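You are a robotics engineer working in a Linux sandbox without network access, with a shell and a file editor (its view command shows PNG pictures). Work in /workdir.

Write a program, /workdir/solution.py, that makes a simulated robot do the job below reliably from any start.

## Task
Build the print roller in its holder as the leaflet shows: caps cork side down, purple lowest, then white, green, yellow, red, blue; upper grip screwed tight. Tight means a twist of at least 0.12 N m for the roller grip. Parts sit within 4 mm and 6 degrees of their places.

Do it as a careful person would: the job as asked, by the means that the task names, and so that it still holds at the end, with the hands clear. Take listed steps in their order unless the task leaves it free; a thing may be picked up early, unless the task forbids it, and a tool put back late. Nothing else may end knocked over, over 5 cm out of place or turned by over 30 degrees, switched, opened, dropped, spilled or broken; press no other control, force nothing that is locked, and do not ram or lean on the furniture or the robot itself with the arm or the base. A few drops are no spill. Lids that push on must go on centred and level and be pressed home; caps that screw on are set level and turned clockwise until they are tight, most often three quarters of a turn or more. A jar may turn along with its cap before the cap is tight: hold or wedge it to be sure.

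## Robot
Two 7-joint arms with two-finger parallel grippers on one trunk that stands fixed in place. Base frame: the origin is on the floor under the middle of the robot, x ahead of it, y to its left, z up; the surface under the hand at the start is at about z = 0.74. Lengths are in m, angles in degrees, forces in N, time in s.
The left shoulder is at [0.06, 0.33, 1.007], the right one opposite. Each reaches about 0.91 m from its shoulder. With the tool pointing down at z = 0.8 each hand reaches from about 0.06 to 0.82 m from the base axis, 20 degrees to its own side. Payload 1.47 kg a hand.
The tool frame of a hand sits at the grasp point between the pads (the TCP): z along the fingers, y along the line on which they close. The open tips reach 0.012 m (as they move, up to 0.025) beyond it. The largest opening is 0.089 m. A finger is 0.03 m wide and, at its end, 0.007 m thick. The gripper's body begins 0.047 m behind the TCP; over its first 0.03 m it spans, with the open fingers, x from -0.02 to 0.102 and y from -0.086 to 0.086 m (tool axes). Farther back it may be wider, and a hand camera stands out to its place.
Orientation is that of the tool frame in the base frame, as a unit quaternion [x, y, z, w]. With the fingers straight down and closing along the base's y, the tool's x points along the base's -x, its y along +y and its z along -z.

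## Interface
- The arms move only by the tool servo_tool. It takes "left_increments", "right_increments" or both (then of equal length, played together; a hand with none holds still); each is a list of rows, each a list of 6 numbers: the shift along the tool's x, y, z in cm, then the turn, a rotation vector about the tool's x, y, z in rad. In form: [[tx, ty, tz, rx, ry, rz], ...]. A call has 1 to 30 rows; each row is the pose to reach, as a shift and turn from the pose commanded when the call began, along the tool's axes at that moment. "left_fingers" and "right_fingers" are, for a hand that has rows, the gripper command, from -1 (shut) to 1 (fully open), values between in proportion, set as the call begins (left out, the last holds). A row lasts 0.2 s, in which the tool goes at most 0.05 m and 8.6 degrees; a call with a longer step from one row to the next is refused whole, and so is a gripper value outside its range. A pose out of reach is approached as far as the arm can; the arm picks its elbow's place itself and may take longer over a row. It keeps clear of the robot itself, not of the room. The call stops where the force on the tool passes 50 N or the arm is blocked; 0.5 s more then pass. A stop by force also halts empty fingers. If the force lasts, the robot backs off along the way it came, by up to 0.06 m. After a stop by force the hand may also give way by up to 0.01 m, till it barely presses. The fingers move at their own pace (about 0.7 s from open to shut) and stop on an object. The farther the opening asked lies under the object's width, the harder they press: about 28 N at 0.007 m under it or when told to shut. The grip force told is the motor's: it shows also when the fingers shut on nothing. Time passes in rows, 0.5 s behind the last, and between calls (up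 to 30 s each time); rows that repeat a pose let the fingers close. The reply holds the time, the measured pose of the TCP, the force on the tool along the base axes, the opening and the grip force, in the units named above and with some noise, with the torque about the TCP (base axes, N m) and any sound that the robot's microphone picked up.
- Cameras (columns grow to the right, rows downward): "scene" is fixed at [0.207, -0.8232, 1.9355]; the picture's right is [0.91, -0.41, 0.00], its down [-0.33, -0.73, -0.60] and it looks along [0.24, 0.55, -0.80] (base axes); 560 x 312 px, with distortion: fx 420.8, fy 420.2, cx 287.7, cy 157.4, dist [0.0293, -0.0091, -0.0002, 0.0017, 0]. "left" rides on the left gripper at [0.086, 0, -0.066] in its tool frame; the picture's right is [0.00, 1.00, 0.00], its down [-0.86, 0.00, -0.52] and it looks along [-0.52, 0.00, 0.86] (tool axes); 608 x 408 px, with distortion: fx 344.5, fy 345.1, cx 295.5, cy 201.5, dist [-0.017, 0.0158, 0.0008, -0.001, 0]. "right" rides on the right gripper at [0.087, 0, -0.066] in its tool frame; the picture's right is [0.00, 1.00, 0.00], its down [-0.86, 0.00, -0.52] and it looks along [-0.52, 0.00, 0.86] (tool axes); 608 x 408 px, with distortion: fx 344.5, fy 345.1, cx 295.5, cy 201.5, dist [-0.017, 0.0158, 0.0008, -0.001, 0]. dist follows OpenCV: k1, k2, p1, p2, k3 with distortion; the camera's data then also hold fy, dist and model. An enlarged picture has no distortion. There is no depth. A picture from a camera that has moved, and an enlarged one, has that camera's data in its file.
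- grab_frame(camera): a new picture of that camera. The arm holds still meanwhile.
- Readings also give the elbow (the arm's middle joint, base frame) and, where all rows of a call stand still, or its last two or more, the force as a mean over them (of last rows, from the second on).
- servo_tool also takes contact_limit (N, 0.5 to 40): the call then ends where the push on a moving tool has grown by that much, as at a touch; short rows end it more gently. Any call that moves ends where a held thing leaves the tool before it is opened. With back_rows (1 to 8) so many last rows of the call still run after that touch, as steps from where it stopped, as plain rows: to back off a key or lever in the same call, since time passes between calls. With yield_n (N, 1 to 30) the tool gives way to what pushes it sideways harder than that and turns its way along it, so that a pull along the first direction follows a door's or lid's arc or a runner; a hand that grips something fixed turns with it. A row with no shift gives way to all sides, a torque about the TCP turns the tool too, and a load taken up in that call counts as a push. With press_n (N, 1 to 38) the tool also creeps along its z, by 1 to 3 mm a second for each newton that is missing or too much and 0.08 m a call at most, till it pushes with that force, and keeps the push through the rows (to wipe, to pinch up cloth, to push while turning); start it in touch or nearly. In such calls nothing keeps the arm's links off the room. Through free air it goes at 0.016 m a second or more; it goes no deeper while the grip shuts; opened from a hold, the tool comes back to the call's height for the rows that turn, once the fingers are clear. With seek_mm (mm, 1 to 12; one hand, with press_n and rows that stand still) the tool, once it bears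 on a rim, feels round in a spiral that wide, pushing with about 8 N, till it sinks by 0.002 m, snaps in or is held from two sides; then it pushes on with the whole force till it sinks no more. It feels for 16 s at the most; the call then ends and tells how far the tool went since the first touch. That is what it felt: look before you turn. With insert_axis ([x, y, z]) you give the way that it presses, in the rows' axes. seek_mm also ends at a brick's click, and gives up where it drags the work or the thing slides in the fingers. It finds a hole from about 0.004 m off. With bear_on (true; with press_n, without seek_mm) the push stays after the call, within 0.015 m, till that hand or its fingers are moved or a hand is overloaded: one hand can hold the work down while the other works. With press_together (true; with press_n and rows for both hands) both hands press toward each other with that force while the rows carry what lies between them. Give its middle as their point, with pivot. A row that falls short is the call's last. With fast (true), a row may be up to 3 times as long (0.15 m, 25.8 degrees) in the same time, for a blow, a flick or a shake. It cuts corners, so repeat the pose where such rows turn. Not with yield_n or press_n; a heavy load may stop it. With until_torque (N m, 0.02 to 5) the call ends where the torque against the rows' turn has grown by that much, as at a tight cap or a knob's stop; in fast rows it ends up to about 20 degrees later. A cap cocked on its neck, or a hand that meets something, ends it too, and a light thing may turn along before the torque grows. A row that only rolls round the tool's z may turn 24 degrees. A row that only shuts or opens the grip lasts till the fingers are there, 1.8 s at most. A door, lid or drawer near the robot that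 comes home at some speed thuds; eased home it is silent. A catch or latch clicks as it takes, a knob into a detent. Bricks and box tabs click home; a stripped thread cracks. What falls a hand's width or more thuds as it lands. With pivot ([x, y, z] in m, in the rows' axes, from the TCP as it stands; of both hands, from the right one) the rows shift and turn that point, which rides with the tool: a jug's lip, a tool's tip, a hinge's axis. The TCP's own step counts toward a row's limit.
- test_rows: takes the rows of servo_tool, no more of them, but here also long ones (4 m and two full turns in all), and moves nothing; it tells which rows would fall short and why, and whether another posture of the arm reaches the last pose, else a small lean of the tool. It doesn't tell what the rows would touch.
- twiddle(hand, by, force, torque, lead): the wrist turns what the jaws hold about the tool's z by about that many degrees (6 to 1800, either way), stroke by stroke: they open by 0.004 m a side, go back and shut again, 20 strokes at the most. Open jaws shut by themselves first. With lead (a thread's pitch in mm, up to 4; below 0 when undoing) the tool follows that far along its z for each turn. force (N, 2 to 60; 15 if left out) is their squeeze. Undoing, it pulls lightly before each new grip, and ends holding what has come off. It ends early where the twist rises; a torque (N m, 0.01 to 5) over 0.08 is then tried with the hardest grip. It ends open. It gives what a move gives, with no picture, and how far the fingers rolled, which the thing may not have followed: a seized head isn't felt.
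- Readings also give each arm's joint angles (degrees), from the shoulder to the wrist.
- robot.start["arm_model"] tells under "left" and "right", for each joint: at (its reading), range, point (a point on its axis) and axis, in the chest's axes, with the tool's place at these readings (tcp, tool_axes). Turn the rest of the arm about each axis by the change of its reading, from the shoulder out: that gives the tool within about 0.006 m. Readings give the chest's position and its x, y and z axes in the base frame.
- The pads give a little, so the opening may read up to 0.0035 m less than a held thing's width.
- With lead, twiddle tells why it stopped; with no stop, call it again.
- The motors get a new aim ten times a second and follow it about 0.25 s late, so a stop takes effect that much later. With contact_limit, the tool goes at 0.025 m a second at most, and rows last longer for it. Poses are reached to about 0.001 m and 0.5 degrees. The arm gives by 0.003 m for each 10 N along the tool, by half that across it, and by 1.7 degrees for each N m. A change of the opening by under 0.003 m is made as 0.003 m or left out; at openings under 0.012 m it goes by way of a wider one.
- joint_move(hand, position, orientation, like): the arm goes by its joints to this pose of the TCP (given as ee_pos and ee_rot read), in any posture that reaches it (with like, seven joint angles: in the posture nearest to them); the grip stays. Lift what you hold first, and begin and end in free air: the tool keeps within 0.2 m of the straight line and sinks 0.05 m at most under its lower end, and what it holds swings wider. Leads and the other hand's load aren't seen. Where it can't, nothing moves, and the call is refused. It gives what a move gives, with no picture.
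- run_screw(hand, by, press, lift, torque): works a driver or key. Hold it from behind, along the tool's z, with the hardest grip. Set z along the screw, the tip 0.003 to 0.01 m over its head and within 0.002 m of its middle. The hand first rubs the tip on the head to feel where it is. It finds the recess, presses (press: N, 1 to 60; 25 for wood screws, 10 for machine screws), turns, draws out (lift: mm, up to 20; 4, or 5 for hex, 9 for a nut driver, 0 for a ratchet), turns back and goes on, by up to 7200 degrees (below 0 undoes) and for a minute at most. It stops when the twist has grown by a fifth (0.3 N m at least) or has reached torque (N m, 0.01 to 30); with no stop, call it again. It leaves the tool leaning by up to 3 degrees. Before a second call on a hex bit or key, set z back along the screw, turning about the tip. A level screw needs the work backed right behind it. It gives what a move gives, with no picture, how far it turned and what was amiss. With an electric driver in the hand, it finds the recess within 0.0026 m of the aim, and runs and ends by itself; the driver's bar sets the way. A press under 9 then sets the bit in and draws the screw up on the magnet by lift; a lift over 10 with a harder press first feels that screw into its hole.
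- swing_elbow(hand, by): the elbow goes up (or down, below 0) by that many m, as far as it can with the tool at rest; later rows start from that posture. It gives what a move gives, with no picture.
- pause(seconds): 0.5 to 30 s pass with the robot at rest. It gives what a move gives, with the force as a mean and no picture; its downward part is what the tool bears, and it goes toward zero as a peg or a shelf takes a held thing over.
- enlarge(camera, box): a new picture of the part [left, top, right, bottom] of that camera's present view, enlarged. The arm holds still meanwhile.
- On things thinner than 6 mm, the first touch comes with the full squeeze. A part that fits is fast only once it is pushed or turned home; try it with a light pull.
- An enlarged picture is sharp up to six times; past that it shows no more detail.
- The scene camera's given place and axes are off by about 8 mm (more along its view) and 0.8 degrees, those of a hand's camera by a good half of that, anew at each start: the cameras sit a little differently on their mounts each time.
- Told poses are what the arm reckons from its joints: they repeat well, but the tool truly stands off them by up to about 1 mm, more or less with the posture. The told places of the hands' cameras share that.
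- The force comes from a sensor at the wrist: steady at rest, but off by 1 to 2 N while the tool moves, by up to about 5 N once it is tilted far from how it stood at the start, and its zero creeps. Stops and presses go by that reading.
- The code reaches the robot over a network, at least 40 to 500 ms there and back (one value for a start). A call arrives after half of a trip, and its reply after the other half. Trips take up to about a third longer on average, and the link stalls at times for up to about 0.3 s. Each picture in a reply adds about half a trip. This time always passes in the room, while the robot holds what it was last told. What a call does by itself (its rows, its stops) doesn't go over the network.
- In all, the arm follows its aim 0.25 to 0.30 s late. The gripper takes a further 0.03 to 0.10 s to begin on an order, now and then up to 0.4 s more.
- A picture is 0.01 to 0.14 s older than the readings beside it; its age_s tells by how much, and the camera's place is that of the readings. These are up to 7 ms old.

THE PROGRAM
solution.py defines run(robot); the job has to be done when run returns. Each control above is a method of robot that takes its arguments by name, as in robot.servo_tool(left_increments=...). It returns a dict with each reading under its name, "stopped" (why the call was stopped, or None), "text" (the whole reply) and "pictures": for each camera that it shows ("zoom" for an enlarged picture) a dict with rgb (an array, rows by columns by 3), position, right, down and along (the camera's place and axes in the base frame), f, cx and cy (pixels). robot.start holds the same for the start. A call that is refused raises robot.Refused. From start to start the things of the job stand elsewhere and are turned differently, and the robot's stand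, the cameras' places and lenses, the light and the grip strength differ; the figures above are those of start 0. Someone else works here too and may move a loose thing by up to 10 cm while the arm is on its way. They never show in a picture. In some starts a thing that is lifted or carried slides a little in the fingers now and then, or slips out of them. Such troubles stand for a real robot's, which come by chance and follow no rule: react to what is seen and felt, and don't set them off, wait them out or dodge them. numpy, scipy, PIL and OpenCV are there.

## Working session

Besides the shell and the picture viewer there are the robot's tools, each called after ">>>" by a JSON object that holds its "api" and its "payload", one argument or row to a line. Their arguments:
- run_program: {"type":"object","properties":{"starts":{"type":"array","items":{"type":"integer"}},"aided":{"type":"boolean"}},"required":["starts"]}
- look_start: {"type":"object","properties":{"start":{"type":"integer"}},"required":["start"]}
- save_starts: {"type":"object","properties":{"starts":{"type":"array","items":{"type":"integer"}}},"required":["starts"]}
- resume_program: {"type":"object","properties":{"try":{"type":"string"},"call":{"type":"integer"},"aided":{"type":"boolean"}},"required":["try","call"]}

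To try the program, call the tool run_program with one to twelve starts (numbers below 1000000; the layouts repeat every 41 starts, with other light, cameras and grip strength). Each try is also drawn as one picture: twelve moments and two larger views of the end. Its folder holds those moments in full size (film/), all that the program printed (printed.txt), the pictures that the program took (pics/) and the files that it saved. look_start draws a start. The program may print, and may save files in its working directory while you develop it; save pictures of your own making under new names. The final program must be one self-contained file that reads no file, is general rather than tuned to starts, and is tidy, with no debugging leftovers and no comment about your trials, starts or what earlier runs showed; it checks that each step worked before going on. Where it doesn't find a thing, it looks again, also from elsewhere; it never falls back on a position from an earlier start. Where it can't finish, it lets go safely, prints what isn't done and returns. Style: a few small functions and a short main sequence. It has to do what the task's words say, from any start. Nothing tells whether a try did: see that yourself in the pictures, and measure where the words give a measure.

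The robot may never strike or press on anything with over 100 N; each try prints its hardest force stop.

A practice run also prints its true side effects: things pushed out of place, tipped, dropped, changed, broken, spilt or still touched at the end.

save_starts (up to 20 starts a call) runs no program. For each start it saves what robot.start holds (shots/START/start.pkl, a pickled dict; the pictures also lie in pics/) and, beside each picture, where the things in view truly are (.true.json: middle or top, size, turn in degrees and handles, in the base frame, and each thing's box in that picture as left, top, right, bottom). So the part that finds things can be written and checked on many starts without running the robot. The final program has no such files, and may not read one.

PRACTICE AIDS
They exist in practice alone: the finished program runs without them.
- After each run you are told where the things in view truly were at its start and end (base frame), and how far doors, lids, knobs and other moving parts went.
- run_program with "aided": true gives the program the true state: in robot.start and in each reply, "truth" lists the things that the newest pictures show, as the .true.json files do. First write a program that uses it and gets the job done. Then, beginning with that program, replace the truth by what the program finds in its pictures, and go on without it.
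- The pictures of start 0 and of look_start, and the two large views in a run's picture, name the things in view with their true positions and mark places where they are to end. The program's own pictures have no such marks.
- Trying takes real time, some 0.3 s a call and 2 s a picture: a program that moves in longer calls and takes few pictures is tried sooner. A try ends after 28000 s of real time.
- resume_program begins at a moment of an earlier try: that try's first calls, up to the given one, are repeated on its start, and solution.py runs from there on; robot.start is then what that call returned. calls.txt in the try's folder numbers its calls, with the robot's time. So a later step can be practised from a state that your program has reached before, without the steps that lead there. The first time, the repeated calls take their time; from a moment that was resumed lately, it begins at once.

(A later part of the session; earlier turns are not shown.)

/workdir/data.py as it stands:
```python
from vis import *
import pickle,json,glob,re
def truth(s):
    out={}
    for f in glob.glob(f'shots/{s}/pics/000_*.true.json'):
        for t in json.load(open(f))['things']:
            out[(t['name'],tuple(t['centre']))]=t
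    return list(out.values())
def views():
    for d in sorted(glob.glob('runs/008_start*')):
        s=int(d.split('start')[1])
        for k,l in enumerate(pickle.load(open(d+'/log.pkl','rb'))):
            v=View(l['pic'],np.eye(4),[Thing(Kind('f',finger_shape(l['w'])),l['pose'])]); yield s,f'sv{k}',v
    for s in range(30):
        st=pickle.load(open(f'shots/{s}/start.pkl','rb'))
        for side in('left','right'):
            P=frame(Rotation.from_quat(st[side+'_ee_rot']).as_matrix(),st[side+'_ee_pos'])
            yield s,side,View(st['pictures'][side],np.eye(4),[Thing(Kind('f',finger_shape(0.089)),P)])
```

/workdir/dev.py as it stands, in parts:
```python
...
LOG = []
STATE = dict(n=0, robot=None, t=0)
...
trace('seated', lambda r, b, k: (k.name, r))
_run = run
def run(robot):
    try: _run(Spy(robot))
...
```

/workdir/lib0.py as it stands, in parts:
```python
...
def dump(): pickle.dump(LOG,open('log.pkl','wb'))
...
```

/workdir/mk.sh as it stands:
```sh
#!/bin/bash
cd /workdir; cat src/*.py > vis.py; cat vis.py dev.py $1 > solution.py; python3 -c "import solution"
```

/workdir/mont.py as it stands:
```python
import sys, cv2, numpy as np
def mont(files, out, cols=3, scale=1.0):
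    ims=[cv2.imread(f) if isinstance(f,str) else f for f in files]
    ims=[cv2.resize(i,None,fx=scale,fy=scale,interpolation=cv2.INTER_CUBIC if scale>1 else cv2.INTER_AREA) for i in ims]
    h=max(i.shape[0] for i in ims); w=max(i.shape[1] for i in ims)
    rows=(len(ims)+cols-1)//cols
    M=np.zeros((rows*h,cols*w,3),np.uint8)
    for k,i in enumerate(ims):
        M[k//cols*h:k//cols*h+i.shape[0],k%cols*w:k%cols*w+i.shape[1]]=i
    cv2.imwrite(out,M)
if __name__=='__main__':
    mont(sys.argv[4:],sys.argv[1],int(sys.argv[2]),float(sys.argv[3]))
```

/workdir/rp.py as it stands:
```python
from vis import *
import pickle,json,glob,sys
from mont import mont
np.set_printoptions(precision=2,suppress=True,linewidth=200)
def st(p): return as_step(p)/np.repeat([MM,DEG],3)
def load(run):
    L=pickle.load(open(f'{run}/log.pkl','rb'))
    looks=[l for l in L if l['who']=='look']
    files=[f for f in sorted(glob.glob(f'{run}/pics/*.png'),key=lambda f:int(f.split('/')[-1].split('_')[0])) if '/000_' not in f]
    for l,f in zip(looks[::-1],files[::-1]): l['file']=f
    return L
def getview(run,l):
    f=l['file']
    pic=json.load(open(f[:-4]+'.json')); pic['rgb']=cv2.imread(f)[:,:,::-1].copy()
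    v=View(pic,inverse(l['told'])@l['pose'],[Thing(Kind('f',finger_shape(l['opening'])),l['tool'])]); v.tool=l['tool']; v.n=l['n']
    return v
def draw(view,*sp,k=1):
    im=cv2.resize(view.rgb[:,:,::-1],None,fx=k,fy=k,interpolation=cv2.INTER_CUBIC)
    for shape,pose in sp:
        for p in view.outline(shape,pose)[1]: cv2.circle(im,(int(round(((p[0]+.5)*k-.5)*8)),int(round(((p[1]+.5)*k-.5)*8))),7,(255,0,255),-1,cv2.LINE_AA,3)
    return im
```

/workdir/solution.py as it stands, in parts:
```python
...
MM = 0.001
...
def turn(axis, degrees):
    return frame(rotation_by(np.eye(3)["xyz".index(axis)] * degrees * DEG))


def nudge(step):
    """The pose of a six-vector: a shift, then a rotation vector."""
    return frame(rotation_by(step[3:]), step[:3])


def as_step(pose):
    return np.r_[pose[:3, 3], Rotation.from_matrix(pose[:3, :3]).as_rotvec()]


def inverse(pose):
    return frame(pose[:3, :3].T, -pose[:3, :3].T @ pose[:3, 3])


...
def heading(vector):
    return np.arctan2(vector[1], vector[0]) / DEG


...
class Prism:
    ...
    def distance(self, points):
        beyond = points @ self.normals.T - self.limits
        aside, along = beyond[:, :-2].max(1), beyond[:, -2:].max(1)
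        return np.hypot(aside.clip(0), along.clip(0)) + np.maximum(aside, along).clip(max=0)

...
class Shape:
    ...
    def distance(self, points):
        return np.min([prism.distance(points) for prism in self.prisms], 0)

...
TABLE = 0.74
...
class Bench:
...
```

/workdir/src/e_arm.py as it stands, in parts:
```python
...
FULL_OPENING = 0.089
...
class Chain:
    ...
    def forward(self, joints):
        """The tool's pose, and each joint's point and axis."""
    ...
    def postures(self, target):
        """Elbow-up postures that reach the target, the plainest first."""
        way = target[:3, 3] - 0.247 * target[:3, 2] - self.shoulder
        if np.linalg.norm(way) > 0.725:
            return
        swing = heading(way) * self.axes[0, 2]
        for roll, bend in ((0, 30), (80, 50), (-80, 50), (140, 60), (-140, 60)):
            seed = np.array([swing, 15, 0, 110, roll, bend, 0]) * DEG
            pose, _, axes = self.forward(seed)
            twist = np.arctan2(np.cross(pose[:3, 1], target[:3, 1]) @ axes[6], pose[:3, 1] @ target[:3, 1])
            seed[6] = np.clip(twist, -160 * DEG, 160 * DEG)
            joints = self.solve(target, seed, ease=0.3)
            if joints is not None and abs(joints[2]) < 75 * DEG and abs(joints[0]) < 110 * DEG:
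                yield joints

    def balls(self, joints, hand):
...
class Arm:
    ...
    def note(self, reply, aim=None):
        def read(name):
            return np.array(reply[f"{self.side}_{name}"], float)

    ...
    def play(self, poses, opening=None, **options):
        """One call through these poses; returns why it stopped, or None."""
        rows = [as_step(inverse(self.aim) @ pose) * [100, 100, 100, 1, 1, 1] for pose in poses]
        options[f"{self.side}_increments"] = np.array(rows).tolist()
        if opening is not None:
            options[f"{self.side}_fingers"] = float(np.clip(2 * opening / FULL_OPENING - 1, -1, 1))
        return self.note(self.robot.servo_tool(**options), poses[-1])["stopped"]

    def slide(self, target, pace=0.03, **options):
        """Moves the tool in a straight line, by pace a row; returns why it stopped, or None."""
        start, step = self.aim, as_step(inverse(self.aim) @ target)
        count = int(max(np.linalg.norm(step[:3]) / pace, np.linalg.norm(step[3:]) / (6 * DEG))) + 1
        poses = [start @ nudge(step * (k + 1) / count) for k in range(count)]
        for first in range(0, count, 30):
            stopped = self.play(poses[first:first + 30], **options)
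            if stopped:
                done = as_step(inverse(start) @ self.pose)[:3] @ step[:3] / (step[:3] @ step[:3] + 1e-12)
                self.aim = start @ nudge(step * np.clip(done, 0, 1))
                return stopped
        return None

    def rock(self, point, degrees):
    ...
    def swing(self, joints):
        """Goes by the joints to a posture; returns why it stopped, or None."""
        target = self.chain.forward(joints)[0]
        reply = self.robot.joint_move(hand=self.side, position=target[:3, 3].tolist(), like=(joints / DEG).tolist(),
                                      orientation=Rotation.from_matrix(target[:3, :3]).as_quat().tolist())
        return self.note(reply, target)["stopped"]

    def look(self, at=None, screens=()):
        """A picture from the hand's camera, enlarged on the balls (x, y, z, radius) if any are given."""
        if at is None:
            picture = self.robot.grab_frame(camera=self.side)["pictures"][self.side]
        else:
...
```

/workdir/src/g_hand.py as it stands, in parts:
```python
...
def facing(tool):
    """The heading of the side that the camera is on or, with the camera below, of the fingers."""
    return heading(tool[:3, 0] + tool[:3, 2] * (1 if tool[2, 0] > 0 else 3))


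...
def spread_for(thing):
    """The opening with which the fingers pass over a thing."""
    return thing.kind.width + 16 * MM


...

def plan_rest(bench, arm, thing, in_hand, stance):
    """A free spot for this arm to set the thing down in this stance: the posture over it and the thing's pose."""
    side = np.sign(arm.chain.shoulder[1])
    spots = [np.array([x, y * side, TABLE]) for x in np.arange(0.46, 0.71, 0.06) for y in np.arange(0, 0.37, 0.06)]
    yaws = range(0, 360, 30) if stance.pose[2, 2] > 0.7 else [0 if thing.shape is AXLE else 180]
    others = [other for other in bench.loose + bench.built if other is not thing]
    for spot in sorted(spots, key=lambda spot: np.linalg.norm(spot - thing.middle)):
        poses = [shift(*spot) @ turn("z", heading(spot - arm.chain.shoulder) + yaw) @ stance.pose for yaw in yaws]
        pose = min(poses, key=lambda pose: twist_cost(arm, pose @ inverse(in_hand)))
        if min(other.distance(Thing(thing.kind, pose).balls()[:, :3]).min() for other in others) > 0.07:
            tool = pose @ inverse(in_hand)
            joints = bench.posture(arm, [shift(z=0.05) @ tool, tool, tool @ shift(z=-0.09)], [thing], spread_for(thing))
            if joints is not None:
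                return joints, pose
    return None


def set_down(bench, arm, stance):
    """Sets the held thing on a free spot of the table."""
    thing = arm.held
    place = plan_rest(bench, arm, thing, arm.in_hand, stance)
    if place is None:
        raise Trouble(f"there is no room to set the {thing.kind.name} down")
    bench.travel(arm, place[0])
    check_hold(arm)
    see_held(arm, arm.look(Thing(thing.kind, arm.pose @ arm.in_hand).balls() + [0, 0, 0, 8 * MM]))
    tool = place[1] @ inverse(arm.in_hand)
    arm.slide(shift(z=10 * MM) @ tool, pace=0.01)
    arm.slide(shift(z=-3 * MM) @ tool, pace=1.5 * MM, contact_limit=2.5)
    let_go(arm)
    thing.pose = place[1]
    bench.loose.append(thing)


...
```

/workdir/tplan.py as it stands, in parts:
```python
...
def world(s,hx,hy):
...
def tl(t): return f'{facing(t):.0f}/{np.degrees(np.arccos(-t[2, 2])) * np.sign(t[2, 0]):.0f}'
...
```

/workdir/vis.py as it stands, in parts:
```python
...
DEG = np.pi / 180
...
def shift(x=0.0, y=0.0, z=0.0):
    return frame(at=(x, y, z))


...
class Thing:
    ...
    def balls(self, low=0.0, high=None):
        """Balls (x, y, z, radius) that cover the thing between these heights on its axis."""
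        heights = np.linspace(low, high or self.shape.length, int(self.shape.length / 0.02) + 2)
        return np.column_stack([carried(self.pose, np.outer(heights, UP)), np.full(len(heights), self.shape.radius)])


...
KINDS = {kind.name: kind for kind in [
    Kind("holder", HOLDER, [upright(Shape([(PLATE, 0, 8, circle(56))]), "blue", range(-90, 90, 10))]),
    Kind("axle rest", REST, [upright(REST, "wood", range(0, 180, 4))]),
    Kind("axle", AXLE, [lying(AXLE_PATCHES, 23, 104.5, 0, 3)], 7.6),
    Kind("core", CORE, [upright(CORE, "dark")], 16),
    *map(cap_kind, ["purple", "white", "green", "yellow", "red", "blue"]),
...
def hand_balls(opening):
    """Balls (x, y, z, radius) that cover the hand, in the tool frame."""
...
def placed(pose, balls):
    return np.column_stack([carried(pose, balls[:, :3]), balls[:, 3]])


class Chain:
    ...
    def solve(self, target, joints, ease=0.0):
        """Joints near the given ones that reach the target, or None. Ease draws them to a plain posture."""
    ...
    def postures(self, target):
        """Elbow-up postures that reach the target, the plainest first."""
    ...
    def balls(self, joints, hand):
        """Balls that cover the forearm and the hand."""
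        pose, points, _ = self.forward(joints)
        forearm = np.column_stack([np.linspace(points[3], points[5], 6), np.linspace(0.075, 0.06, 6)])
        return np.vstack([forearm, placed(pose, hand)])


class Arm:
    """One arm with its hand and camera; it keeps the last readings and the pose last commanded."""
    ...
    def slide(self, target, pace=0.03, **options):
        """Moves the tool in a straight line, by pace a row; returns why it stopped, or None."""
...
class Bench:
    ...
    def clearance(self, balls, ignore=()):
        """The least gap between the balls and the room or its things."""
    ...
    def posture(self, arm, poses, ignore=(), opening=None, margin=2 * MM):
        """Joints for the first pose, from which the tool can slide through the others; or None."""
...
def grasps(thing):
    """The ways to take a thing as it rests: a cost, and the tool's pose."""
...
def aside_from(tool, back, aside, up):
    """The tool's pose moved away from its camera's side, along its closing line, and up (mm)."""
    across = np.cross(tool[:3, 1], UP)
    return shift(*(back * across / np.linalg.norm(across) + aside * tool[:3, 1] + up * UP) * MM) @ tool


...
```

>>> {"api": "resume_program", "payload": {
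  "try": "015_start1",
  "call": 128,
  "aided": true
}}

```text
start 1: the program ran to its end; ended at 292 s after 14 calls; force stops 0; side effects: roll cap2 is still touched; picture: runs/017_start1/film.png
truly, at the start (base frame, m): roller axle middle [0.621, 0.208, 0.763], turned -176.0 degrees; roller core middle [0.508, -0.223, 0.804], turned 17.0 degrees; violet print cap middle [0.489, -0.372, 0.746], turned 13.0 degrees; cork ring middle [0.708, 0.017, 0.744], turned 104.0 degrees; white print cap middle [0.565, 0.29, 0.746], turned -165.0 degrees; cork ring middle [0.754, 0.389, 0.744], turned 171.0 degrees; green print cap middle [0.734, -0.197, 0.746], turned -101.0 degrees; cork ring middle [0.743, -0.114, 0.744], turned 143.0 degrees; yellow print cap middle [0.498, 0.127, 0.746], turned 134.0 degrees; cork ring middle [0.737, 0.283, 0.744], turned 42.0 degrees; red print cap middle [0.691, 0.099, 0.746], turned -165.0 degrees; cork ring middle [0.61, -0.092, 0.744], turned 49.0 degrees; blue print cap middle [0.523, -0.043, 0.746], turned -113.0 degrees; end disc middle [0.646, 0.393, 0.744], turned 13.0 degrees; roller grip middle [0.647, -0.169, 0.751], turned -27.0 degrees; axle rest middle [0.601, 0.207, 0.749], turned -86.0 degrees
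truly, at the end (base frame, m): roller axle middle [0.589, 0.055, 0.853], turned -30.0 degrees; roller core middle [0.589, 0.056, 0.882], turned 90.0 degrees; violet print cap middle [0.589, 0.056, 0.832], turned 29.0 degrees; cork ring middle [0.589, 0.056, 0.842], turned 108.0 degrees; white print cap middle [0.599, 0.099, 0.977], turned 150.0 degrees; cork ring middle [0.754, 0.389, 0.744], turned 171.0 degrees; green print cap middle [0.734, -0.197, 0.746], turned -101.0 degrees; cork ring middle [0.743, -0.114, 0.744], turned 143.0 degrees; yellow print cap middle [0.498, 0.127, 0.746], turned 134.0 degrees; cork ring middle [0.737, 0.283, 0.744], turned 42.0 degrees; red print cap middle [0.691, 0.099, 0.746], turned -165.0 degrees; cork ring middle [0.61, -0.092, 0.744], turned 49.0 degrees; blue print cap middle [0.523, -0.043, 0.746], turned -113.0 degrees; end disc middle [0.646, 0.393, 0.744], turned 13.0 degrees; roller grip middle [0.647, -0.169, 0.751], turned -27.0 degrees; axle rest middle [0.601, 0.207, 0.749], turned -86.0 degrees
None 14 [ -8.3   1.5  30.1 124.3  38.7  21.6 -55.4] 1.9939059978905174 5.0
here ok [ 15.9   1.3   5.5 124.   40.3  22.5 -56.5] [ -8.5   1.4  30.  124.2  39.8  22.  -56.3]
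back ok [ 10.6  15.8  -1.7 150.5  11.8 -26.2  -3.3] [ 10.8  15.9  -2.  150.5  11.4 -26.2  -3. ]
[0.03, 0, 0] ok [ 15.2   6.4   4.8 117.8  39.1  23.9 -56.4] [ 14.    6.4   6.  117.6  38.6  24.3 -55.8]
back ok [ 10.6  15.8  -1.7 150.5  11.8 -26.2  -3.3] [ 10.1  15.9  -0.7 150.4  13.4 -26.4  -4.5]
[-0.03, 0, 0] [ 16.6  -3.8   6.2 129.9  41.2  21.3 -56.1] it found no way there; nothing moved
[0, 0.03, 0] [ 14.   -0.3   3.9 125.3  43.   24.8 -61.5] it found no way there; nothing moved
[0, 0, 0.08] ok [ 15.8  -3.6   3.6 117.1  29.8  33.3 -45.4] [ 11.9  -3.5   7.4 116.9  29.9  33.5 -45.4]
back ok [ 10.6  15.8  -1.7 150.5  11.8 -26.2  -3.3] [ 10.   15.6  -1.3 150.6  11.1 -25.9  -3.1]
[0, 0.08, 0] [ 10.4  -2.4   1.1 126.6  45.8  29.  -68.8] it found no way there; nothing moved
mid ok [ 13.2   8.5   1.9 137.2  26.1  -1.8 -29.9] [ 10.4   8.6   4.5 137.4  24.2  -2.1 -28.5]
goal ok [ 15.9   1.3   5.5 124.   40.3  22.5 -56.5] [  5.    1.3  16.6 124.   39.6  22.3 -56. ]
```

```bash
cd /workdir && grep survey runs/015_start*/printed.txt | sed 's/.*foot/foot/' && cat > t4.py <<'E'
from tplan import *
from rp import load,st
np.set_printoptions(precision=1,suppress=True,linewidth=200)
L=load('runs/015_start2'); l=[l for l in L if l['who']=='look'][-1]
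b=world(2,.639,.105)
b.built=[Thing(KINDS[n],p) for n,p in l['built']]
b.loose=[t for t in b.loose if t.kind.name in('axle rest','upper grip')]
th=[t for t in b.loose if t.kind.name=='upper grip'][0]
f=[x for x in L if x['who']=='find_hole'][-1]; th.pose=f['pose']
for fx in (.835,.82,.80):
  b.foot[:,0]=fx; print('foot',fx)
  for rank,tool in grasps(th):
    a=b.arms[0]
    poses=[aside_from(tool, 20, 0, 55), shift(z=0.05) @ tool, tool]
    qs=list(a.chain.postures(poses[0]))
    print(tl(tool), f'{b.clearance(placed(tool, hand_balls(.038)), [th])*1000:.0f}', [q/DEG for q in qs[:1]], b.posture(a,poses,[th],.038) is not None, end=' | ')
    q=qs and a.chain.solve(tool,qs[0]); print(q is not None and len(q) and round(b.clearance(a.chain.balls(q,hand_balls(.038)),[th])*1000))
E
python3 t4.py 2>&1 | head -32
```

```text
foot [ 820. -660.] [850. 290.] wall 0.570
foot [ 790. -630.] [810. 270.] wall 0.618
foot [ 840. -670.] [850. 340.] wall 0.680
foot [ 750. -500.] [790.   0.] wall 0.520
foot 0.835
-70/0 11 [array([ 13. ,  70.8,   1.8,  29.6,  -1.8,  79.7, -56.3])] False | False
110/0 11 [] False | 0
-70/15 12 [array([  5.7,  54.1,   6.5,  62.3,   9.4,  56.8, -65.7])] True | 12
110/15 12 [] False | 0
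-70/-15 12 [] False | 0
110/-15 12 [array([ 11.5,  61. ,   1.3,  49.8,  13.1,  61.9, 116.3])] True | 12
-70/30 12 [array([ -0.8,  50.3,  11.4,  73.4,  25.6,  46.3, -80.9])] True | 12
110/30 12 [] False | 0
110/-25 12 [] False | 0
-70/-25 12 [array([  8.1,  55.9,   4. ,  61.4,  23.3,  52.2, 107. ])] True | 12
-70/45 12 [array([  -6.8,   50.1,   15.5,   78.9,   45.6,   43.5, -100.6])] True | 12
110/45 12 [] False | 0
-70/55 12 [array([  -9.8,   51.7,   16.6,   80. ,   59.1,   46.3, -113.5])] True | 12
110/55 12 [] False | 0
foot 0.82
-70/0 11 [array([ 13. ,  70.8,   1.8,  29.6,  -1.8,  79.7, -56.3])] False | False
110/0 11 [] False | 0
-70/15 12 [array([  5.7,  54.1,   6.5,  62.3,   9.4,  56.8, -65.7])] True | 12
110/15 12 [] False | 0
-70/-15 12 [] False | 0
110/-15 12 [array([ 11.5,  61. ,   1.3,  49.8,  13.1,  61.9, 116.3])] True | 12
-70/30 12 [array([ -0.8,  50.3,  11.4,  73.4,  25.6,  46.3, -80.9])] True | 12
110/30 12 [] False | 0
110/-25 12 [] False | 0
-70/-25 12 [array([  8.1,  55.9,   4. ,  61.4,  23.3,  52.2, 107. ])] True | 12
-70/45 12 [array([  -6.8,   50.1,   15.5,   78.9,   45.6,   43.5, -100.6])] True | 12
110/45 12 [] False | 0
-70/55 12 [array([  -9.8,   51.7,   16.6,   80. ,   59.1,   46.3, -113.5])] True | 12
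110/55 5 [] False | 0
foot 0.8
-70/0 5 [array([ 13. ,  70.8,   1.8,  29.6,  -1.8,  79.7, -56.3])] False | False
```

View /workdir/runs/015_start2/film.png

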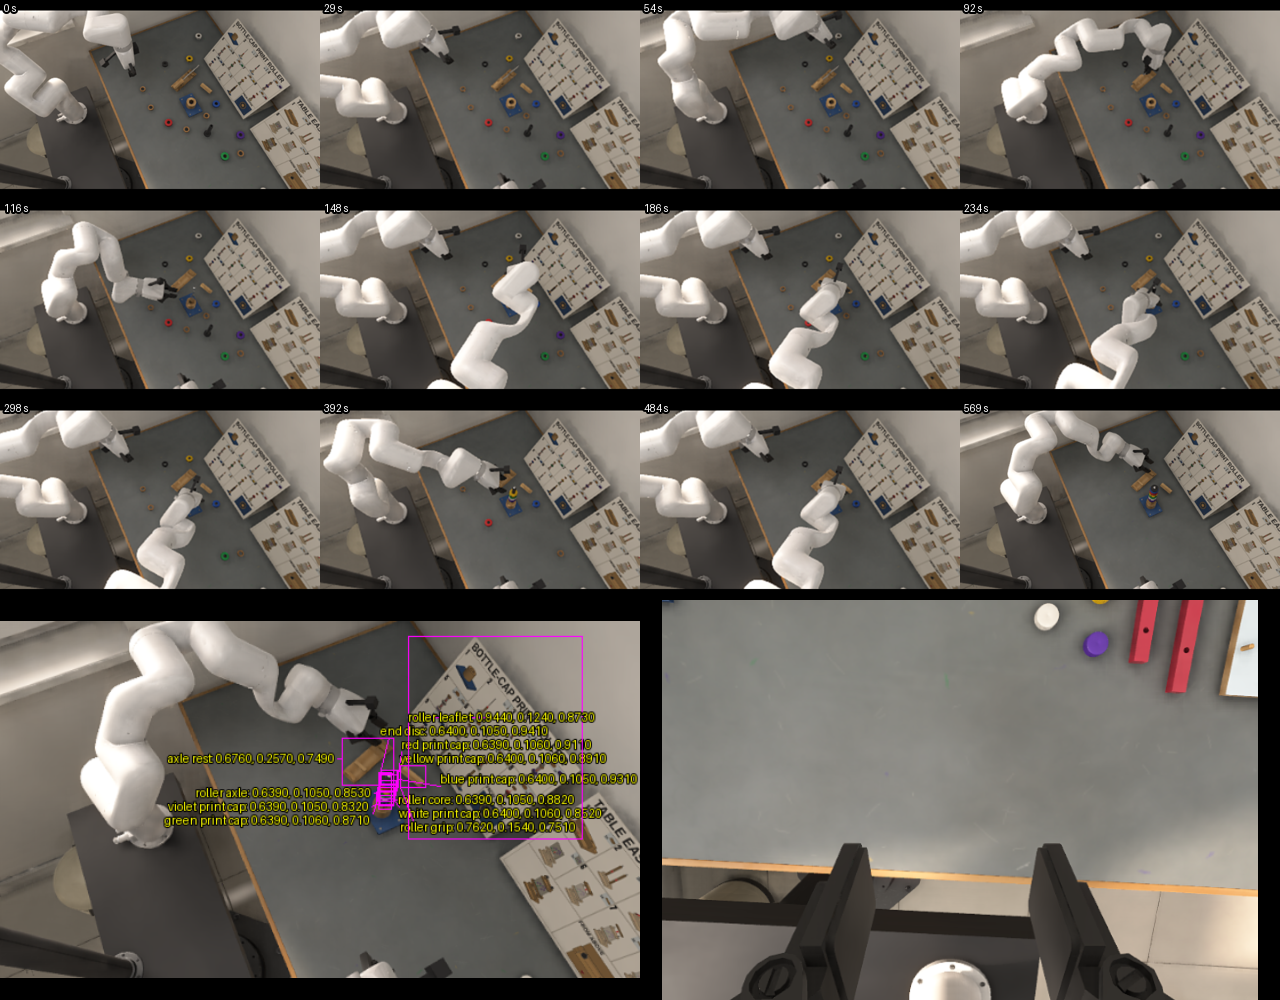

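```bash
cd /workdir && python3 - <<'E'
p='src/e_arm.py'; s=open(p).read()
s=s.replace("""        for roll, bend in ((0, 30), (80, 50), (-80, 50), (140, 60), (-140, 60)):
""","""        for roll, bend in ((0, 30), (0, -30), (80, 50), (-80, 50), (140, 60), (-140, 60)):
""")
s=s.replace("""            if joints is not None and abs(joints[2]) < 75 * DEG and abs(joints[0]) < 110 * DEG:
                yield joints
""","""            if joints is not None and (abs(joints / DEG - [0, 0, 0, 0, roll, 0, 0])[:5:2] < [110, 75, 100]).all():
                yield joints
""")
s=s.replace("""        target = self.chain.forward(joints)[0]
        reply = self.robot.joint_move(hand=self.side, position=target[:3, 3].tolist(), like=(joints / DEG).tolist(),
                                      orientation=Rotation.from_matrix(target[:3, :3]).as_quat().tolist())
        return self.note(reply, target)["stopped"]
""","""        target = self.chain.forward(joints)[0]
        try:
            reply = self.robot.joint_move(hand=self.side, position=target[:3, 3].tolist(), like=(joints / DEG).tolist(),
                                          orientation=Rotation.from_matrix(target[:3, :3]).as_quat().tolist())
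            return self.note(reply, target)["stopped"]
        except self.robot.Refused:  # as where two joints line up: the same way then goes in rows
            way = np.linspace(self.joints, joints, int(abs(joints - self.joints).sum() / (4 * DEG)) + 2)
            return self.play([self.chain.forward(posture)[0] for posture in way[1:]], contact_limit=None)
""".replace(", contact_limit=None",""))
s=s.replace('''        """One call through these poses; returns why it stopped, or None."""
        rows = [as_step(inverse(self.aim) @ pose) * [100, 100, 100, 1, 1, 1] for pose in poses]
        options[f"{self.side}_increments"] = np.array(rows).tolist()
        if opening is not None:
            options[f"{self.side}_fingers"] = float(np.clip(2 * opening / FULL_OPENING - 1, -1, 1))
        return self.note(self.robot.servo_tool(**options), poses[-1])["stopped"]
''','''        """Moves the tool through these poses; returns why it stopped, or None."""
        if opening is not None:
            options[f"{self.side}_fingers"] = float(np.clip(2 * opening / FULL_OPENING - 1, -1, 1))
        for first in range(0, len(poses), 30):
            batch = poses[first:first + 30]
            rows = [as_step(inverse(self.aim) @ pose) * [100, 100, 100, 1, 1, 1] for pose in batch]
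            options[f"{self.side}_increments"] = np.array(rows).tolist()
            stopped = self.note(self.robot.servo_tool(**options), batch[-1])["stopped"]
            if stopped:
                return stopped
        return None
''')
s=s.replace('''        poses = [start @ nudge(step * (k + 1) / count) for k in range(count)]
        for first in range(0, count, 30):
            stopped = self.play(poses[first:first + 30], **options)
            if stopped:
                done = as_step(inverse(start) @ self.pose)[:3] @ step[:3] / (step[:3] @ step[:3] + 1e-12)
                self.aim = start @ nudge(step * np.clip(done, 0, 1))
                return stopped
        return None
''','''        stopped = self.play([start @ nudge(step * (k + 1) / count) for k in range(count)], **options)
        if stopped:
            done = as_step(inverse(start) @ self.pose)[:3] @ step[:3] / (step[:3] @ step[:3] + 1e-12)
            self.aim = start @ nudge(step * np.clip(done, 0, 1))
        return stopped
''')
open(p,'w').write(s)

p='src/g_hand.py'; s=open(p).read()
a=s.index("def plan_rest"); b=s.index("def set_down")
s=s[:a]+'''def plan_rest(bench, arm, thing, in_hand, stance):
    """A free spot for this arm to set the thing down in this stance: the posture over it and the thing's pose."""
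    resting = shift(z=TABLE) @ stance.pose
    resting = min((resting @ turn("z", roll) for roll in range(0, 360, 15)), key=lambda pose: (pose @ inverse(in_hand))[2, 2])
    if placed(resting @ inverse(in_hand), hand_balls(spread_for(thing))) @ [0, 0, 1, -1] .min() < TABLE - 3 * MM:
        return None
    side = np.sign(arm.chain.shoulder[1])
    spots = [np.array([x, y * side, 0]) for x in np.arange(0.46, 0.71, 0.06) for y in np.arange(0, 0.43, 0.06)]
    others = [other for other in bench.loose + bench.built if other is not thing]
    for spot in sorted(spots, key=lambda spot: np.linalg.norm(spot - [0.6, 0.27 * side, 0])):
        yaw = heading(spot - arm.chain.shoulder) - facing(resting @ inverse(in_hand))
        pose = shift(*spot) @ turn("z", yaw) @ resting
        if min(other.distance(Thing(thing.kind, pose).balls()[:, :3]).min() for other in others) > 0.06:
            tool = pose @ inverse(in_hand)
            joints = bench.posture(arm, [shift(z=0.05) @ tool, tool, tool @ shift(z=-0.09)], [thing], spread_for(thing))
            if joints is not None:
                return joints, pose
    return None


'''.replace("if placed(resting @ inverse(in_hand), hand_balls(spread_for(thing))) @ [0, 0, 1, -1] .min() < TABLE - 3 * MM:","if (placed(resting @ inverse(in_hand), hand_balls(spread_for(thing))) @ [0, 0, 1, -1]).min() < TABLE - 3 * MM:")+s[b:]
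open(p,'w').write(s)

p='dev.py'; s=open(p).read()
s=s.replace("_run = run\n","""_add = add_part
def add_part(bench, name):
    LOG.append(dict(who='state', n=STATE['n'], name=name, built=[(t.kind.name, t.pose.tolist()) for t in bench.built], loose=[(t.kind.name, t.pose.tolist()) for t in bench.loose],
                    foot=bench.foot.tolist(), wall=float(bench.wall), mounts=[(a.mount.tolist(), a.mount_error.tolist()) for a in bench.arms]))
    print(f'== {name} at call {STATE["n"]}')
    return _add(bench, name)
def restore(robot, S):
    b = Bench(robot); b.floor = TABLE; b.foot = np.array(S['foot']).reshape(-1, 2); b.wall = S['wall']
    b.built = [Thing(KINDS[n], np.array(p)) for n, p in S['built']]; b.loose = [Thing(KINDS[n], np.array(p)) for n, p in S['loose']]
    for a, (m, e) in zip(b.arms, S['mounts']): a.mount, a.mount_error = np.array(m), np.array(e)
    robot.start['pictures'] = {s: dict(rgb=np.zeros((408, 608, 3)), cx=c[0], cy=c[1], f=c[2]) for s, c in S['cams'].items()}
    return b
_run = run
""")
open(p,'w').write(s)
E
cat > res.py <<'E'
# python3 res.py RUN CALL body.py : solution.py that restores the bench of RUN at CALL and runs body(bench, robot)
import sys,pickle,os,json,glob
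run,call,body=sys.argv[1],int(sys.argv[2]),sys.argv[3]
L=pickle.load(open(f'runs/{run}/log.pkl','rb'))
S=[l for l in L if l['who']=='state' and l['n']<=call][-1]
s=run.split('start')[1]
S['cams']={}
for side in('left','right'):
    j=json.load(open(glob.glob(f'runs/{run}/pics/000_{side}.json')[0])); S['cams'][side]=(j['cx'],j['cy'],j['f'])
open('x_res.py','w').write(f"\nS={S!r}\n"+open(body).read()+"\ndef _run(robot):\n    STATE['n']=%d\n    body(restore(robot,S),robot)\n"%call)
os.system('./mk.sh x_res.py'); print(S['name'],S['n'])
E
ls runs/015_start2/pics | head -5; ./mk.sh; sed -i 's/nan/nan/' tplan2.py; timeout 500 python3 tplan2.py 2>&1 | cut -c1-250
```

```text
000_left.json
000_left.png
000_right.json
000_right.png
000_scene.json
/workdir/tplan.py:20: RuntimeWarning: invalid value encountered in arccos
  def tl(t): return f'{facing(t):.0f}/{np.degrees(np.arccos(-t[2, 2])) * np.sign(t[2, 0]):.0f}'
0 0 hole dir 104: r 104/-25 -> 3/65 [ 580. -300.  775.] [  3.  32.   1. 153.   0. -71.  -0.]; direct r 33/0 [ 24.  41.   4.  51.  -2.  88. -13.] 1
0 90 hole dir -166: r -166/-25 -> 3/65 [ 580. -300.  775.] [  3.  32.   1. 153.   0. -71.  -0.]; direct r 33/0 [ 24.  41.   4.  51.  -2.  88. -13.] 1
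0 180 hole dir -76: r -76/-25 -> 3/65 [ 580. -300.  775.] [  3.  32.   1. 153.   0. -71.  -0.]; direct r 33/0 [ 24.  41.   4.  51.  -2.  88. -13.] 1
0 270 hole dir 14: r 14/-25 -> 3/65 [ 580. -300.  775.] [  3.  32.   1. 153.   0. -71.  -0.]; direct r 33/0 [ 24.  41.   4.  51.  -2.  88. -13.] 0
1 0 hole dir 153: r 153/-25 -> 3/65 [ 580. -300.  775.] [  3.  32.   1. 153.   0. -71.  -0.]; direct r 33/0 [29. 34.  5. 62. -3. 84. -6.] 1
1 90 hole dir -117: r -117/-25 -> 3/65 [ 580. -300.  775.] [  3.  32.   1. 153.   0. -71.  -0.]; direct r 33/0 [29. 34.  5. 62. -3. 84. -6.] 1
1 180 hole dir -27: r -27/-25 -> 3/65 [ 580. -300.  775.] [  3.  32.   1. 153.   0. -71.  -0.]; direct r 33/0 [29. 34.  5. 62. -3. 84. -6.] 0
1 270 hole dir 63: r 63/-25 -> 3/65 [ 580. -300.  775.] [  3.  32.   1. 153.   0. -71.  -0.]; direct r 33/0 [29. 34.  5. 62. -3. 84. -6.] 0
2 0 hole dir 110: l -70/15 -> -3/15 [580. 300. 751.] [  3.  16.   1. 129.  -0.  20.   0.]; l 177/-25 -> -3/65 [580. 300. 775.] [  3.  32.   1. 153.   0. -71.  -0.]; direct l 27/0 [15. 24.  3. 77. -1. 79. -2.] 2
2 90 hole dir -160: l 20/15 -> -3/15 [580. 300. 751.] [  3.  16.   1. 129.  -0.  20.   0.]; l 177/-25 -> -3/65 [580. 300. 775.] [  3.  32.   1. 153.   0. -71.  -0.]; direct l 27/0 [15. 24.  3. 77. -1. 79. -2.] 2
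2 180 hole dir -70: l -70/-25 -> -3/65 [580. 300. 775.] [  3.  32.   1. 153.   0. -71.  -0.]; direct l 27/0 [15. 24.  3. 77. -1. 79. -2.] 0
2 270 hole dir 20: l 20/0 -> -3/nan [580. 300. 751.] [  3.  19.   1. 119.  -0.  42.   0.]; l -3/-25 -> -3/65 [580. 300. 775.] [  3.  32.   1. 153.   0. -71.  -0.]; direct l 27/0 [15. 24.  3. 77. -1. 79. -2.] 1
3 0 hole dir 58: r 58/-25 -> 3/65 [ 580. -300.  775.] [  3.  32.   1. 153.   0. -71.  -0.]; direct r 33/0 [21. 19.  5. 85. -2. 76.  6.] 0
3 90 hole dir 148: r 148/-25 -> 3/65 [ 580. -300.  775.] [  3.  32.   1. 153.   0. -71.  -0.]; direct r 33/0 [21. 19.  5. 85. -2. 76.  6.] 1
3 180 hole dir -122: r -122/-25 -> 3/65 [ 580. -300.  775.] [  3.  32.   1. 153.   0. -71.  -0.]; direct r 33/0 [21. 19.  5. 85. -2. 76.  6.] 1
3 270 hole dir -32: r -32/-25 -> 3/65 [ 580. -300.  775.] [  3.  32.   1. 153.   0. -71.  -0.]; direct r 33/0 [21. 19.  5. 85. -2. 76.  6.] 0
4 0 hole dir 95: r 95/-25 -> 3/65 [ 580. -300.  775.] [  3.  32.   1. 153.   0. -71.  -0.]; direct r 33/0 [ 24.  41.   4.  51.  -2.  88. -13.] 1
4 90 hole dir -175: r -175/-25 -> 3/65 [ 580. -300.  775.] [  3.  32.   1. 153.   0. -71.  -0.]; direct r 33/0 [ 24.  41.   4.  51.  -2.  88. -13.] 2
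4 180 hole dir -85: r -85/-25 -> 3/65 [ 580. -300.  775.] [  3.  32.   1. 153.   0. -71.  -0.]; direct r 33/0 [ 24.  41.   4.  51.  -2.  88. -13.] 1
4 270 hole dir 5: r 5/-25 -> 3/65 [ 580. -300.  775.] [  3.  32.   1. 153.   0. -71.  -0.]; direct r 33/0 [ 24.  41.   4.  51.  -2.  88. -13.] 0
5 0 hole dir -6: r -6/-25 -> 3/65 [ 580. -300.  775.] [  3.  32.   1. 153.   0. -71.  -0.]; direct r 33/0 [29. 34.  5. 62. -3. 84. -6.] 0
5 90 hole dir 84: r 84/-25 -> 3/65 [ 580. -300.  775.] [  3.  32.   1. 153.   0. -71.  -0.]; direct r 33/0 [29. 34.  5. 62. -3. 84. -6.] 1
5 180 hole dir 174: r 174/-25 -> 3/65 [ 580. -300.  775.] [  3.  32.   1. 153.   0. -71.  -0.]; direct r 33/0 [29. 34.  5. 62. -3. 84. -6.] 2
5 270 hole dir -96: l -96/-25 -> -3/65 [580. 300. 775.] [  3.  32.   1. 153.   0. -71.  -0.]; direct l 27/0 [20. 18.  5. 86. -1. 76.  5.] 1
6 0 hole dir 90: r 90/-25 -> 3/65 [ 580. -300.  775.] [  3.  32.   1. 153.   0. -71.  -0.]; direct r 33/0 [29. 34.  5. 62. -3. 84. -6.] 1
6 90 hole dir -180: r -180/-25 -> 3/65 [ 580. -300.  775.] [  3.  32.   1. 153.   0. -71.  -0.]; direct r 33/0 [29. 34.  5. 62. -3. 84. -6.] 2
6 180 hole dir -90: l -90/-25 -> -3/65 [580. 300. 775.] [  3.  32.   1. 153.   0. -71.  -0.]; direct l 27/0 [20. 18.  5. 86. -1. 76.  5.] 1
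6 270 hole dir 0: r 0/-25 -> 3/65 [ 580. -300.  775.] [  3.  32.   1. 153.   0. -71.  -0.]; direct r 33/0 [29. 34.  5. 62. -3. 84. -6.] 0
```

```bash
cd /workdir && python3 - <<'E'
from tplan import *
L=pickle.load(open('runs/015_start2/log.pkl','rb'))
looks=[l for l in L if l['who']=='look']
b=world(2,.639,.105)
mounts=[]
for side in('left','right'):
    l=[l for l in looks if l['side']==side][-1]
    mounts.append(((inverse(l['tool'])@l['told']).tolist(),(inverse(l['told'])@l['pose']).tolist()))
L.append(dict(who='state',n=337,name='upper grip',built=[(n,p.tolist()) for n,p in looks[-1]['built']],loose=[(t.kind.name,t.pose.tolist()) for t in b.loose if t.kind.name in('axle rest','upper grip')],foot=b.foot.tolist(),wall=.68,mounts=mounts))
pickle.dump(L,open('runs/015_start2/log.pkl','wb'))
E
cat > b1.py <<'E'
def body(bench, robot):
    add_part(bench, 'upper grip')
E
python3 res.py 015_start2 337 b1.py
```

```text
upper grip 337
```

>>> {"api": "resume_program", "payload": {
  "try": "015_start2",
  "call": 337,
  "aided": true
}}

```text
start 2: the program ran to its end; ended at 626 s after 48 calls; force stops 0; side effects: roll grip is still touched; picture: runs/018_start2/film.png
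truly, at the start (base frame, m): roller axle middle [0.695, 0.264, 0.763], turned -161.0 degrees; roller core middle [0.642, -0.072, 0.804], turned -36.0 degrees; violet print cap middle [0.788, -0.152, 0.746], turned -120.0 degrees; cork ring middle [0.685, 0.013, 0.744], turned 27.0 degrees; white print cap middle [0.897, 0.491, 0.746], turned 9.0 degrees; cork ring middle [0.438, 0.184, 0.744], turned -40.0 degrees; green print cap middle [0.661, -0.211, 0.746], turned -150.0 degrees; cork ring middle [0.555, -0.008, 0.744], turned -143.0 degrees; yellow print cap middle [0.77, 0.37, 0.746], turned 118.0 degrees; cork ring middle [0.443, 0.305, 0.744], turned 131.0 degrees; red print cap middle [0.487, 0.065, 0.746], turned -138.0 degrees; cork ring middle [0.739, -0.232, 0.744], turned 59.0 degrees; blue print cap middle [0.765, 0.051, 0.746], turned 28.0 degrees; end disc middle [0.625, 0.4, 0.744], turned -115.0 degrees; roller grip middle [0.762, 0.154, 0.751], turned -70.0 degrees; violet bottle cap middle [0.581, -0.484, 0.746], turned -21.0 degrees
truly, at the end (base frame, m): roller axle middle [0.639, 0.105, 0.853], turned -30.0 degrees; roller core middle [0.639, 0.105, 0.882], turned 30.0 degrees; violet print cap middle [0.639, 0.105, 0.832], turned -90.0 degrees; cork ring middle [0.639, 0.106, 0.842], turned -7.0 degrees; white print cap middle [0.64, 0.106, 0.852], turned -30.0 degrees; cork ring middle [0.639, 0.106, 0.881], turned -60.0 degrees; green print cap middle [0.639, 0.106, 0.871], turned -150.0 degrees; cork ring middle [0.64, 0.105, 0.862], turned -133.0 degrees; yellow print cap middle [0.64, 0.106, 0.891], turned 90.0 degrees; cork ring middle [0.639, 0.105, 0.901], turned 115.0 degrees; red print cap middle [0.639, 0.106, 0.911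], turned -150.0 degrees; blue print cap middle [0.64, 0.105, 0.931], turned 30.0 degrees; end disc middle [0.64, 0.105, 0.941], turned -150.0 degrees; roller grip middle [0.64, 0.105, 0.995], turned -170.0 degrees; axle rest middle [0.676, 0.257, 0.749], turned -71.0 degrees; roller leaflet middle [0.944, 0.124, 0.873], turned -90.0 degrees
== upper grip at call 337
   fit find_hole #339 share 0.96 [-0.1  0.2  0.3 -0.1  0.  -0.3]
   fit find_hole #339 share 1.00 [ 0. -0.  0. -0. -0.  0.]
find_hole [337-339] t=552 cpu=0.2 -70.28457862114242
plan_pick [339-339] t=552 cpu=0.1 ('upper grip', None)
plan_pick [339-339] t=552 cpu=0.1 ('upper grip', None)
plan_pick [339-339] t=552 cpu=0.0 ('upper grip', ('left', 'az -70 lean 15', array([  5.7,  54.1,   6.5,  62.3,   9.4,  56.8, -65.7])))
   fit pick #342 share 0.90 [ 0.1 -0.   0.6  0.1  0.1  0.1]
pick [339-346] t=563 cpu=0.2 (array([763.9, 154.2, 752. ]), 'opening 25.2')
   fit see_held #348 share 0.88 [ 0.3 -0.7 -0.2  0.7 -0.2  0.5]
  ! 350 servo_tool stopped in row 8 (left hand): the force on the tool changed by as much as was asked; the c []
set_down [346-352] t=573 cpu=0.1 [580. 300. 751.]
   fit find_hole #355 share 0.95 [-0.3  0.1  0.3 -0.  -0.1  0.2]
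   fit find_hole #355 share 0.77 [ 0. -0. -0. -0. -0.  0.]
find_hole [352-355] t=578 cpu=0.3 -3.0812176019110495
plan_pick [355-355] t=578 cpu=0.4 ('upper grip', None)
plan_pick [355-355] t=578 cpu=1.3 ('upper grip', ('left', 'az 177 lean -25', array([ 2.9, 38.7,  0.6, 84.3, -0.2, 82. ,  0.4])))
   fit pick #360 share 0.99 [ 0.3 -0.1  0.9 -0.1  0.2  0.1]
pick [355-364] t=595 cpu=0.3 (array([580.7, 299.1, 751. ]), 'opening 25.2')
   fit see_held #368 share 0.91 [-1.  -0.6  0.1 -0.1  0.2  0. ]
  ! 370 servo_tool stopped in row 9 (left hand): the force on the tool changed by as much as was asked; the c []
set_down [364-372] t=609 cpu=0.2 [580.  300.  775.1]
   fit find_hole #374 share 0.58 [ 0.  -0.1 -0.1  0.   0.  -0. ]
   fit find_hole #374 share 0.00 [-0.   0.1 -0.  -0.  -0.  -0. ]
find_hole [372-374] t=612 cpu=0.1 -34.00632156392497
plan_pick [374-374] t=612 cpu=0.0 ('upper grip', ('left', 'az -33 lean 0', array([  1.2,  16.3,   1.1, 119. ,  -0.5,  44.7, -30.7])))
   fit pick #377 share 0.92 [ 0.2 -0.1  0.5 -0.1 -0.   0.1]
pick [374-381] t=622 cpu=0.1 (array([581.5, 298.9, 775.2]), 'opening 22.0')
   fit see_held #383 share 0.80 [-0.5 -0.7 -0.6 -0.1 -0.  -0.2]
   fit see_base #383 share 0.58 [ 0.2 -0.2  0.   0.3  0.4 -0. ]
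line_up [381-385] t=626 cpu=0.1 ('az -19 lean -1', array([17.9, 32.1,  5.4, 67. , -3.4, 81.7,  3. ]), array([-0.2,  0.1, -0. ,  0.1, -0. , -0.1]))
```

```bash
cd /workdir && R=runs/018_start2 && python3 mont.py v/a.png 3 0.7 $R/fit_339.jpg $R/fit_348.jpg $R/fit_368.jpg $R/fit_374.jpg $R/fit_377.jpg $R/fit_383.jpg; tail -3 $R/calls.txt; head -3 $R/calls.txt
```

```text
383 623.5 s enlarge
384 624.7 s servo_tool
385 625.7 s servo_tool
1 3.8 s joint_move
2 7.4 s joint_move
3 9.2 s joint_move
```

View /workdir/v/a.png

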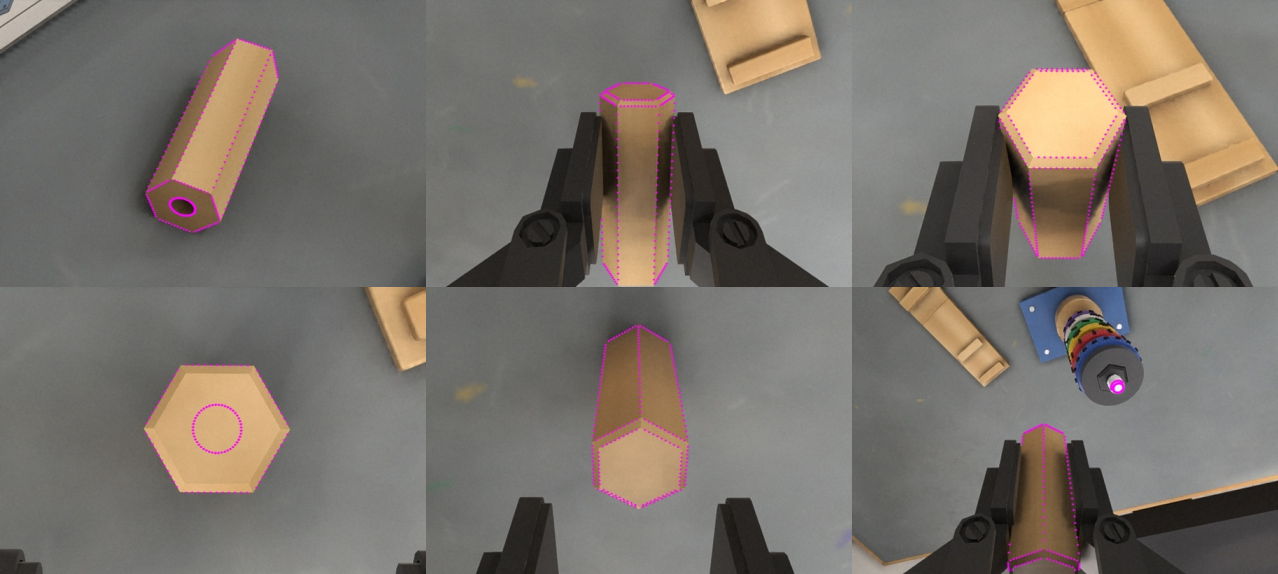

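```bash
cd /workdir && cat > x1.py <<'E'

np.set_printoptions(precision=3, suppress=True, linewidth=200)
def run(robot):
    a=Arm(robot,'left'); T=a.pose.copy()
    def show(n,r=None):
        print(n,'dz %.1f'%((a.pose[2,3]-T[2,3])*1000),'dxy',(a.pose-T)[:2,3]*1000,'j7 %.0f'%(a.joints[6]/DEG),'open %.1f'%(a.opening*1000),'F',a.force,'M',a.moment, r and r.get('stopped'))
    def truth():
        r=robot.grab_frame(camera='scene')
        print([ (t['centre'],t['yaw']) for t in r['truth'] if 'grip' in t['name']])
    print([l for l in robot.start['text'].split('\n') if 'allow' in l])
    show('start')
    print(a.slide(shift(z=-16*MM)@T,pace=1*MM,contact_limit=3)); show('down'); truth()
    for k in range(3):
        st=a.play([a.aim@turn('z',d) for d in (12,24,36,48)],press_n=5,until_torque=0.2); show(f'turn {st}')
    truth()
    for k in range(3):
        r=a.note(robot.twiddle(hand='left',by=360,lead=1.25,torque=0.2)); show('twiddle',r)
        print(r['text'][:500].split('time_s')[0]); truth()
    print(r['text'])
E
cat vis.py x1.py > solution.py
```

```text
(no output)
```

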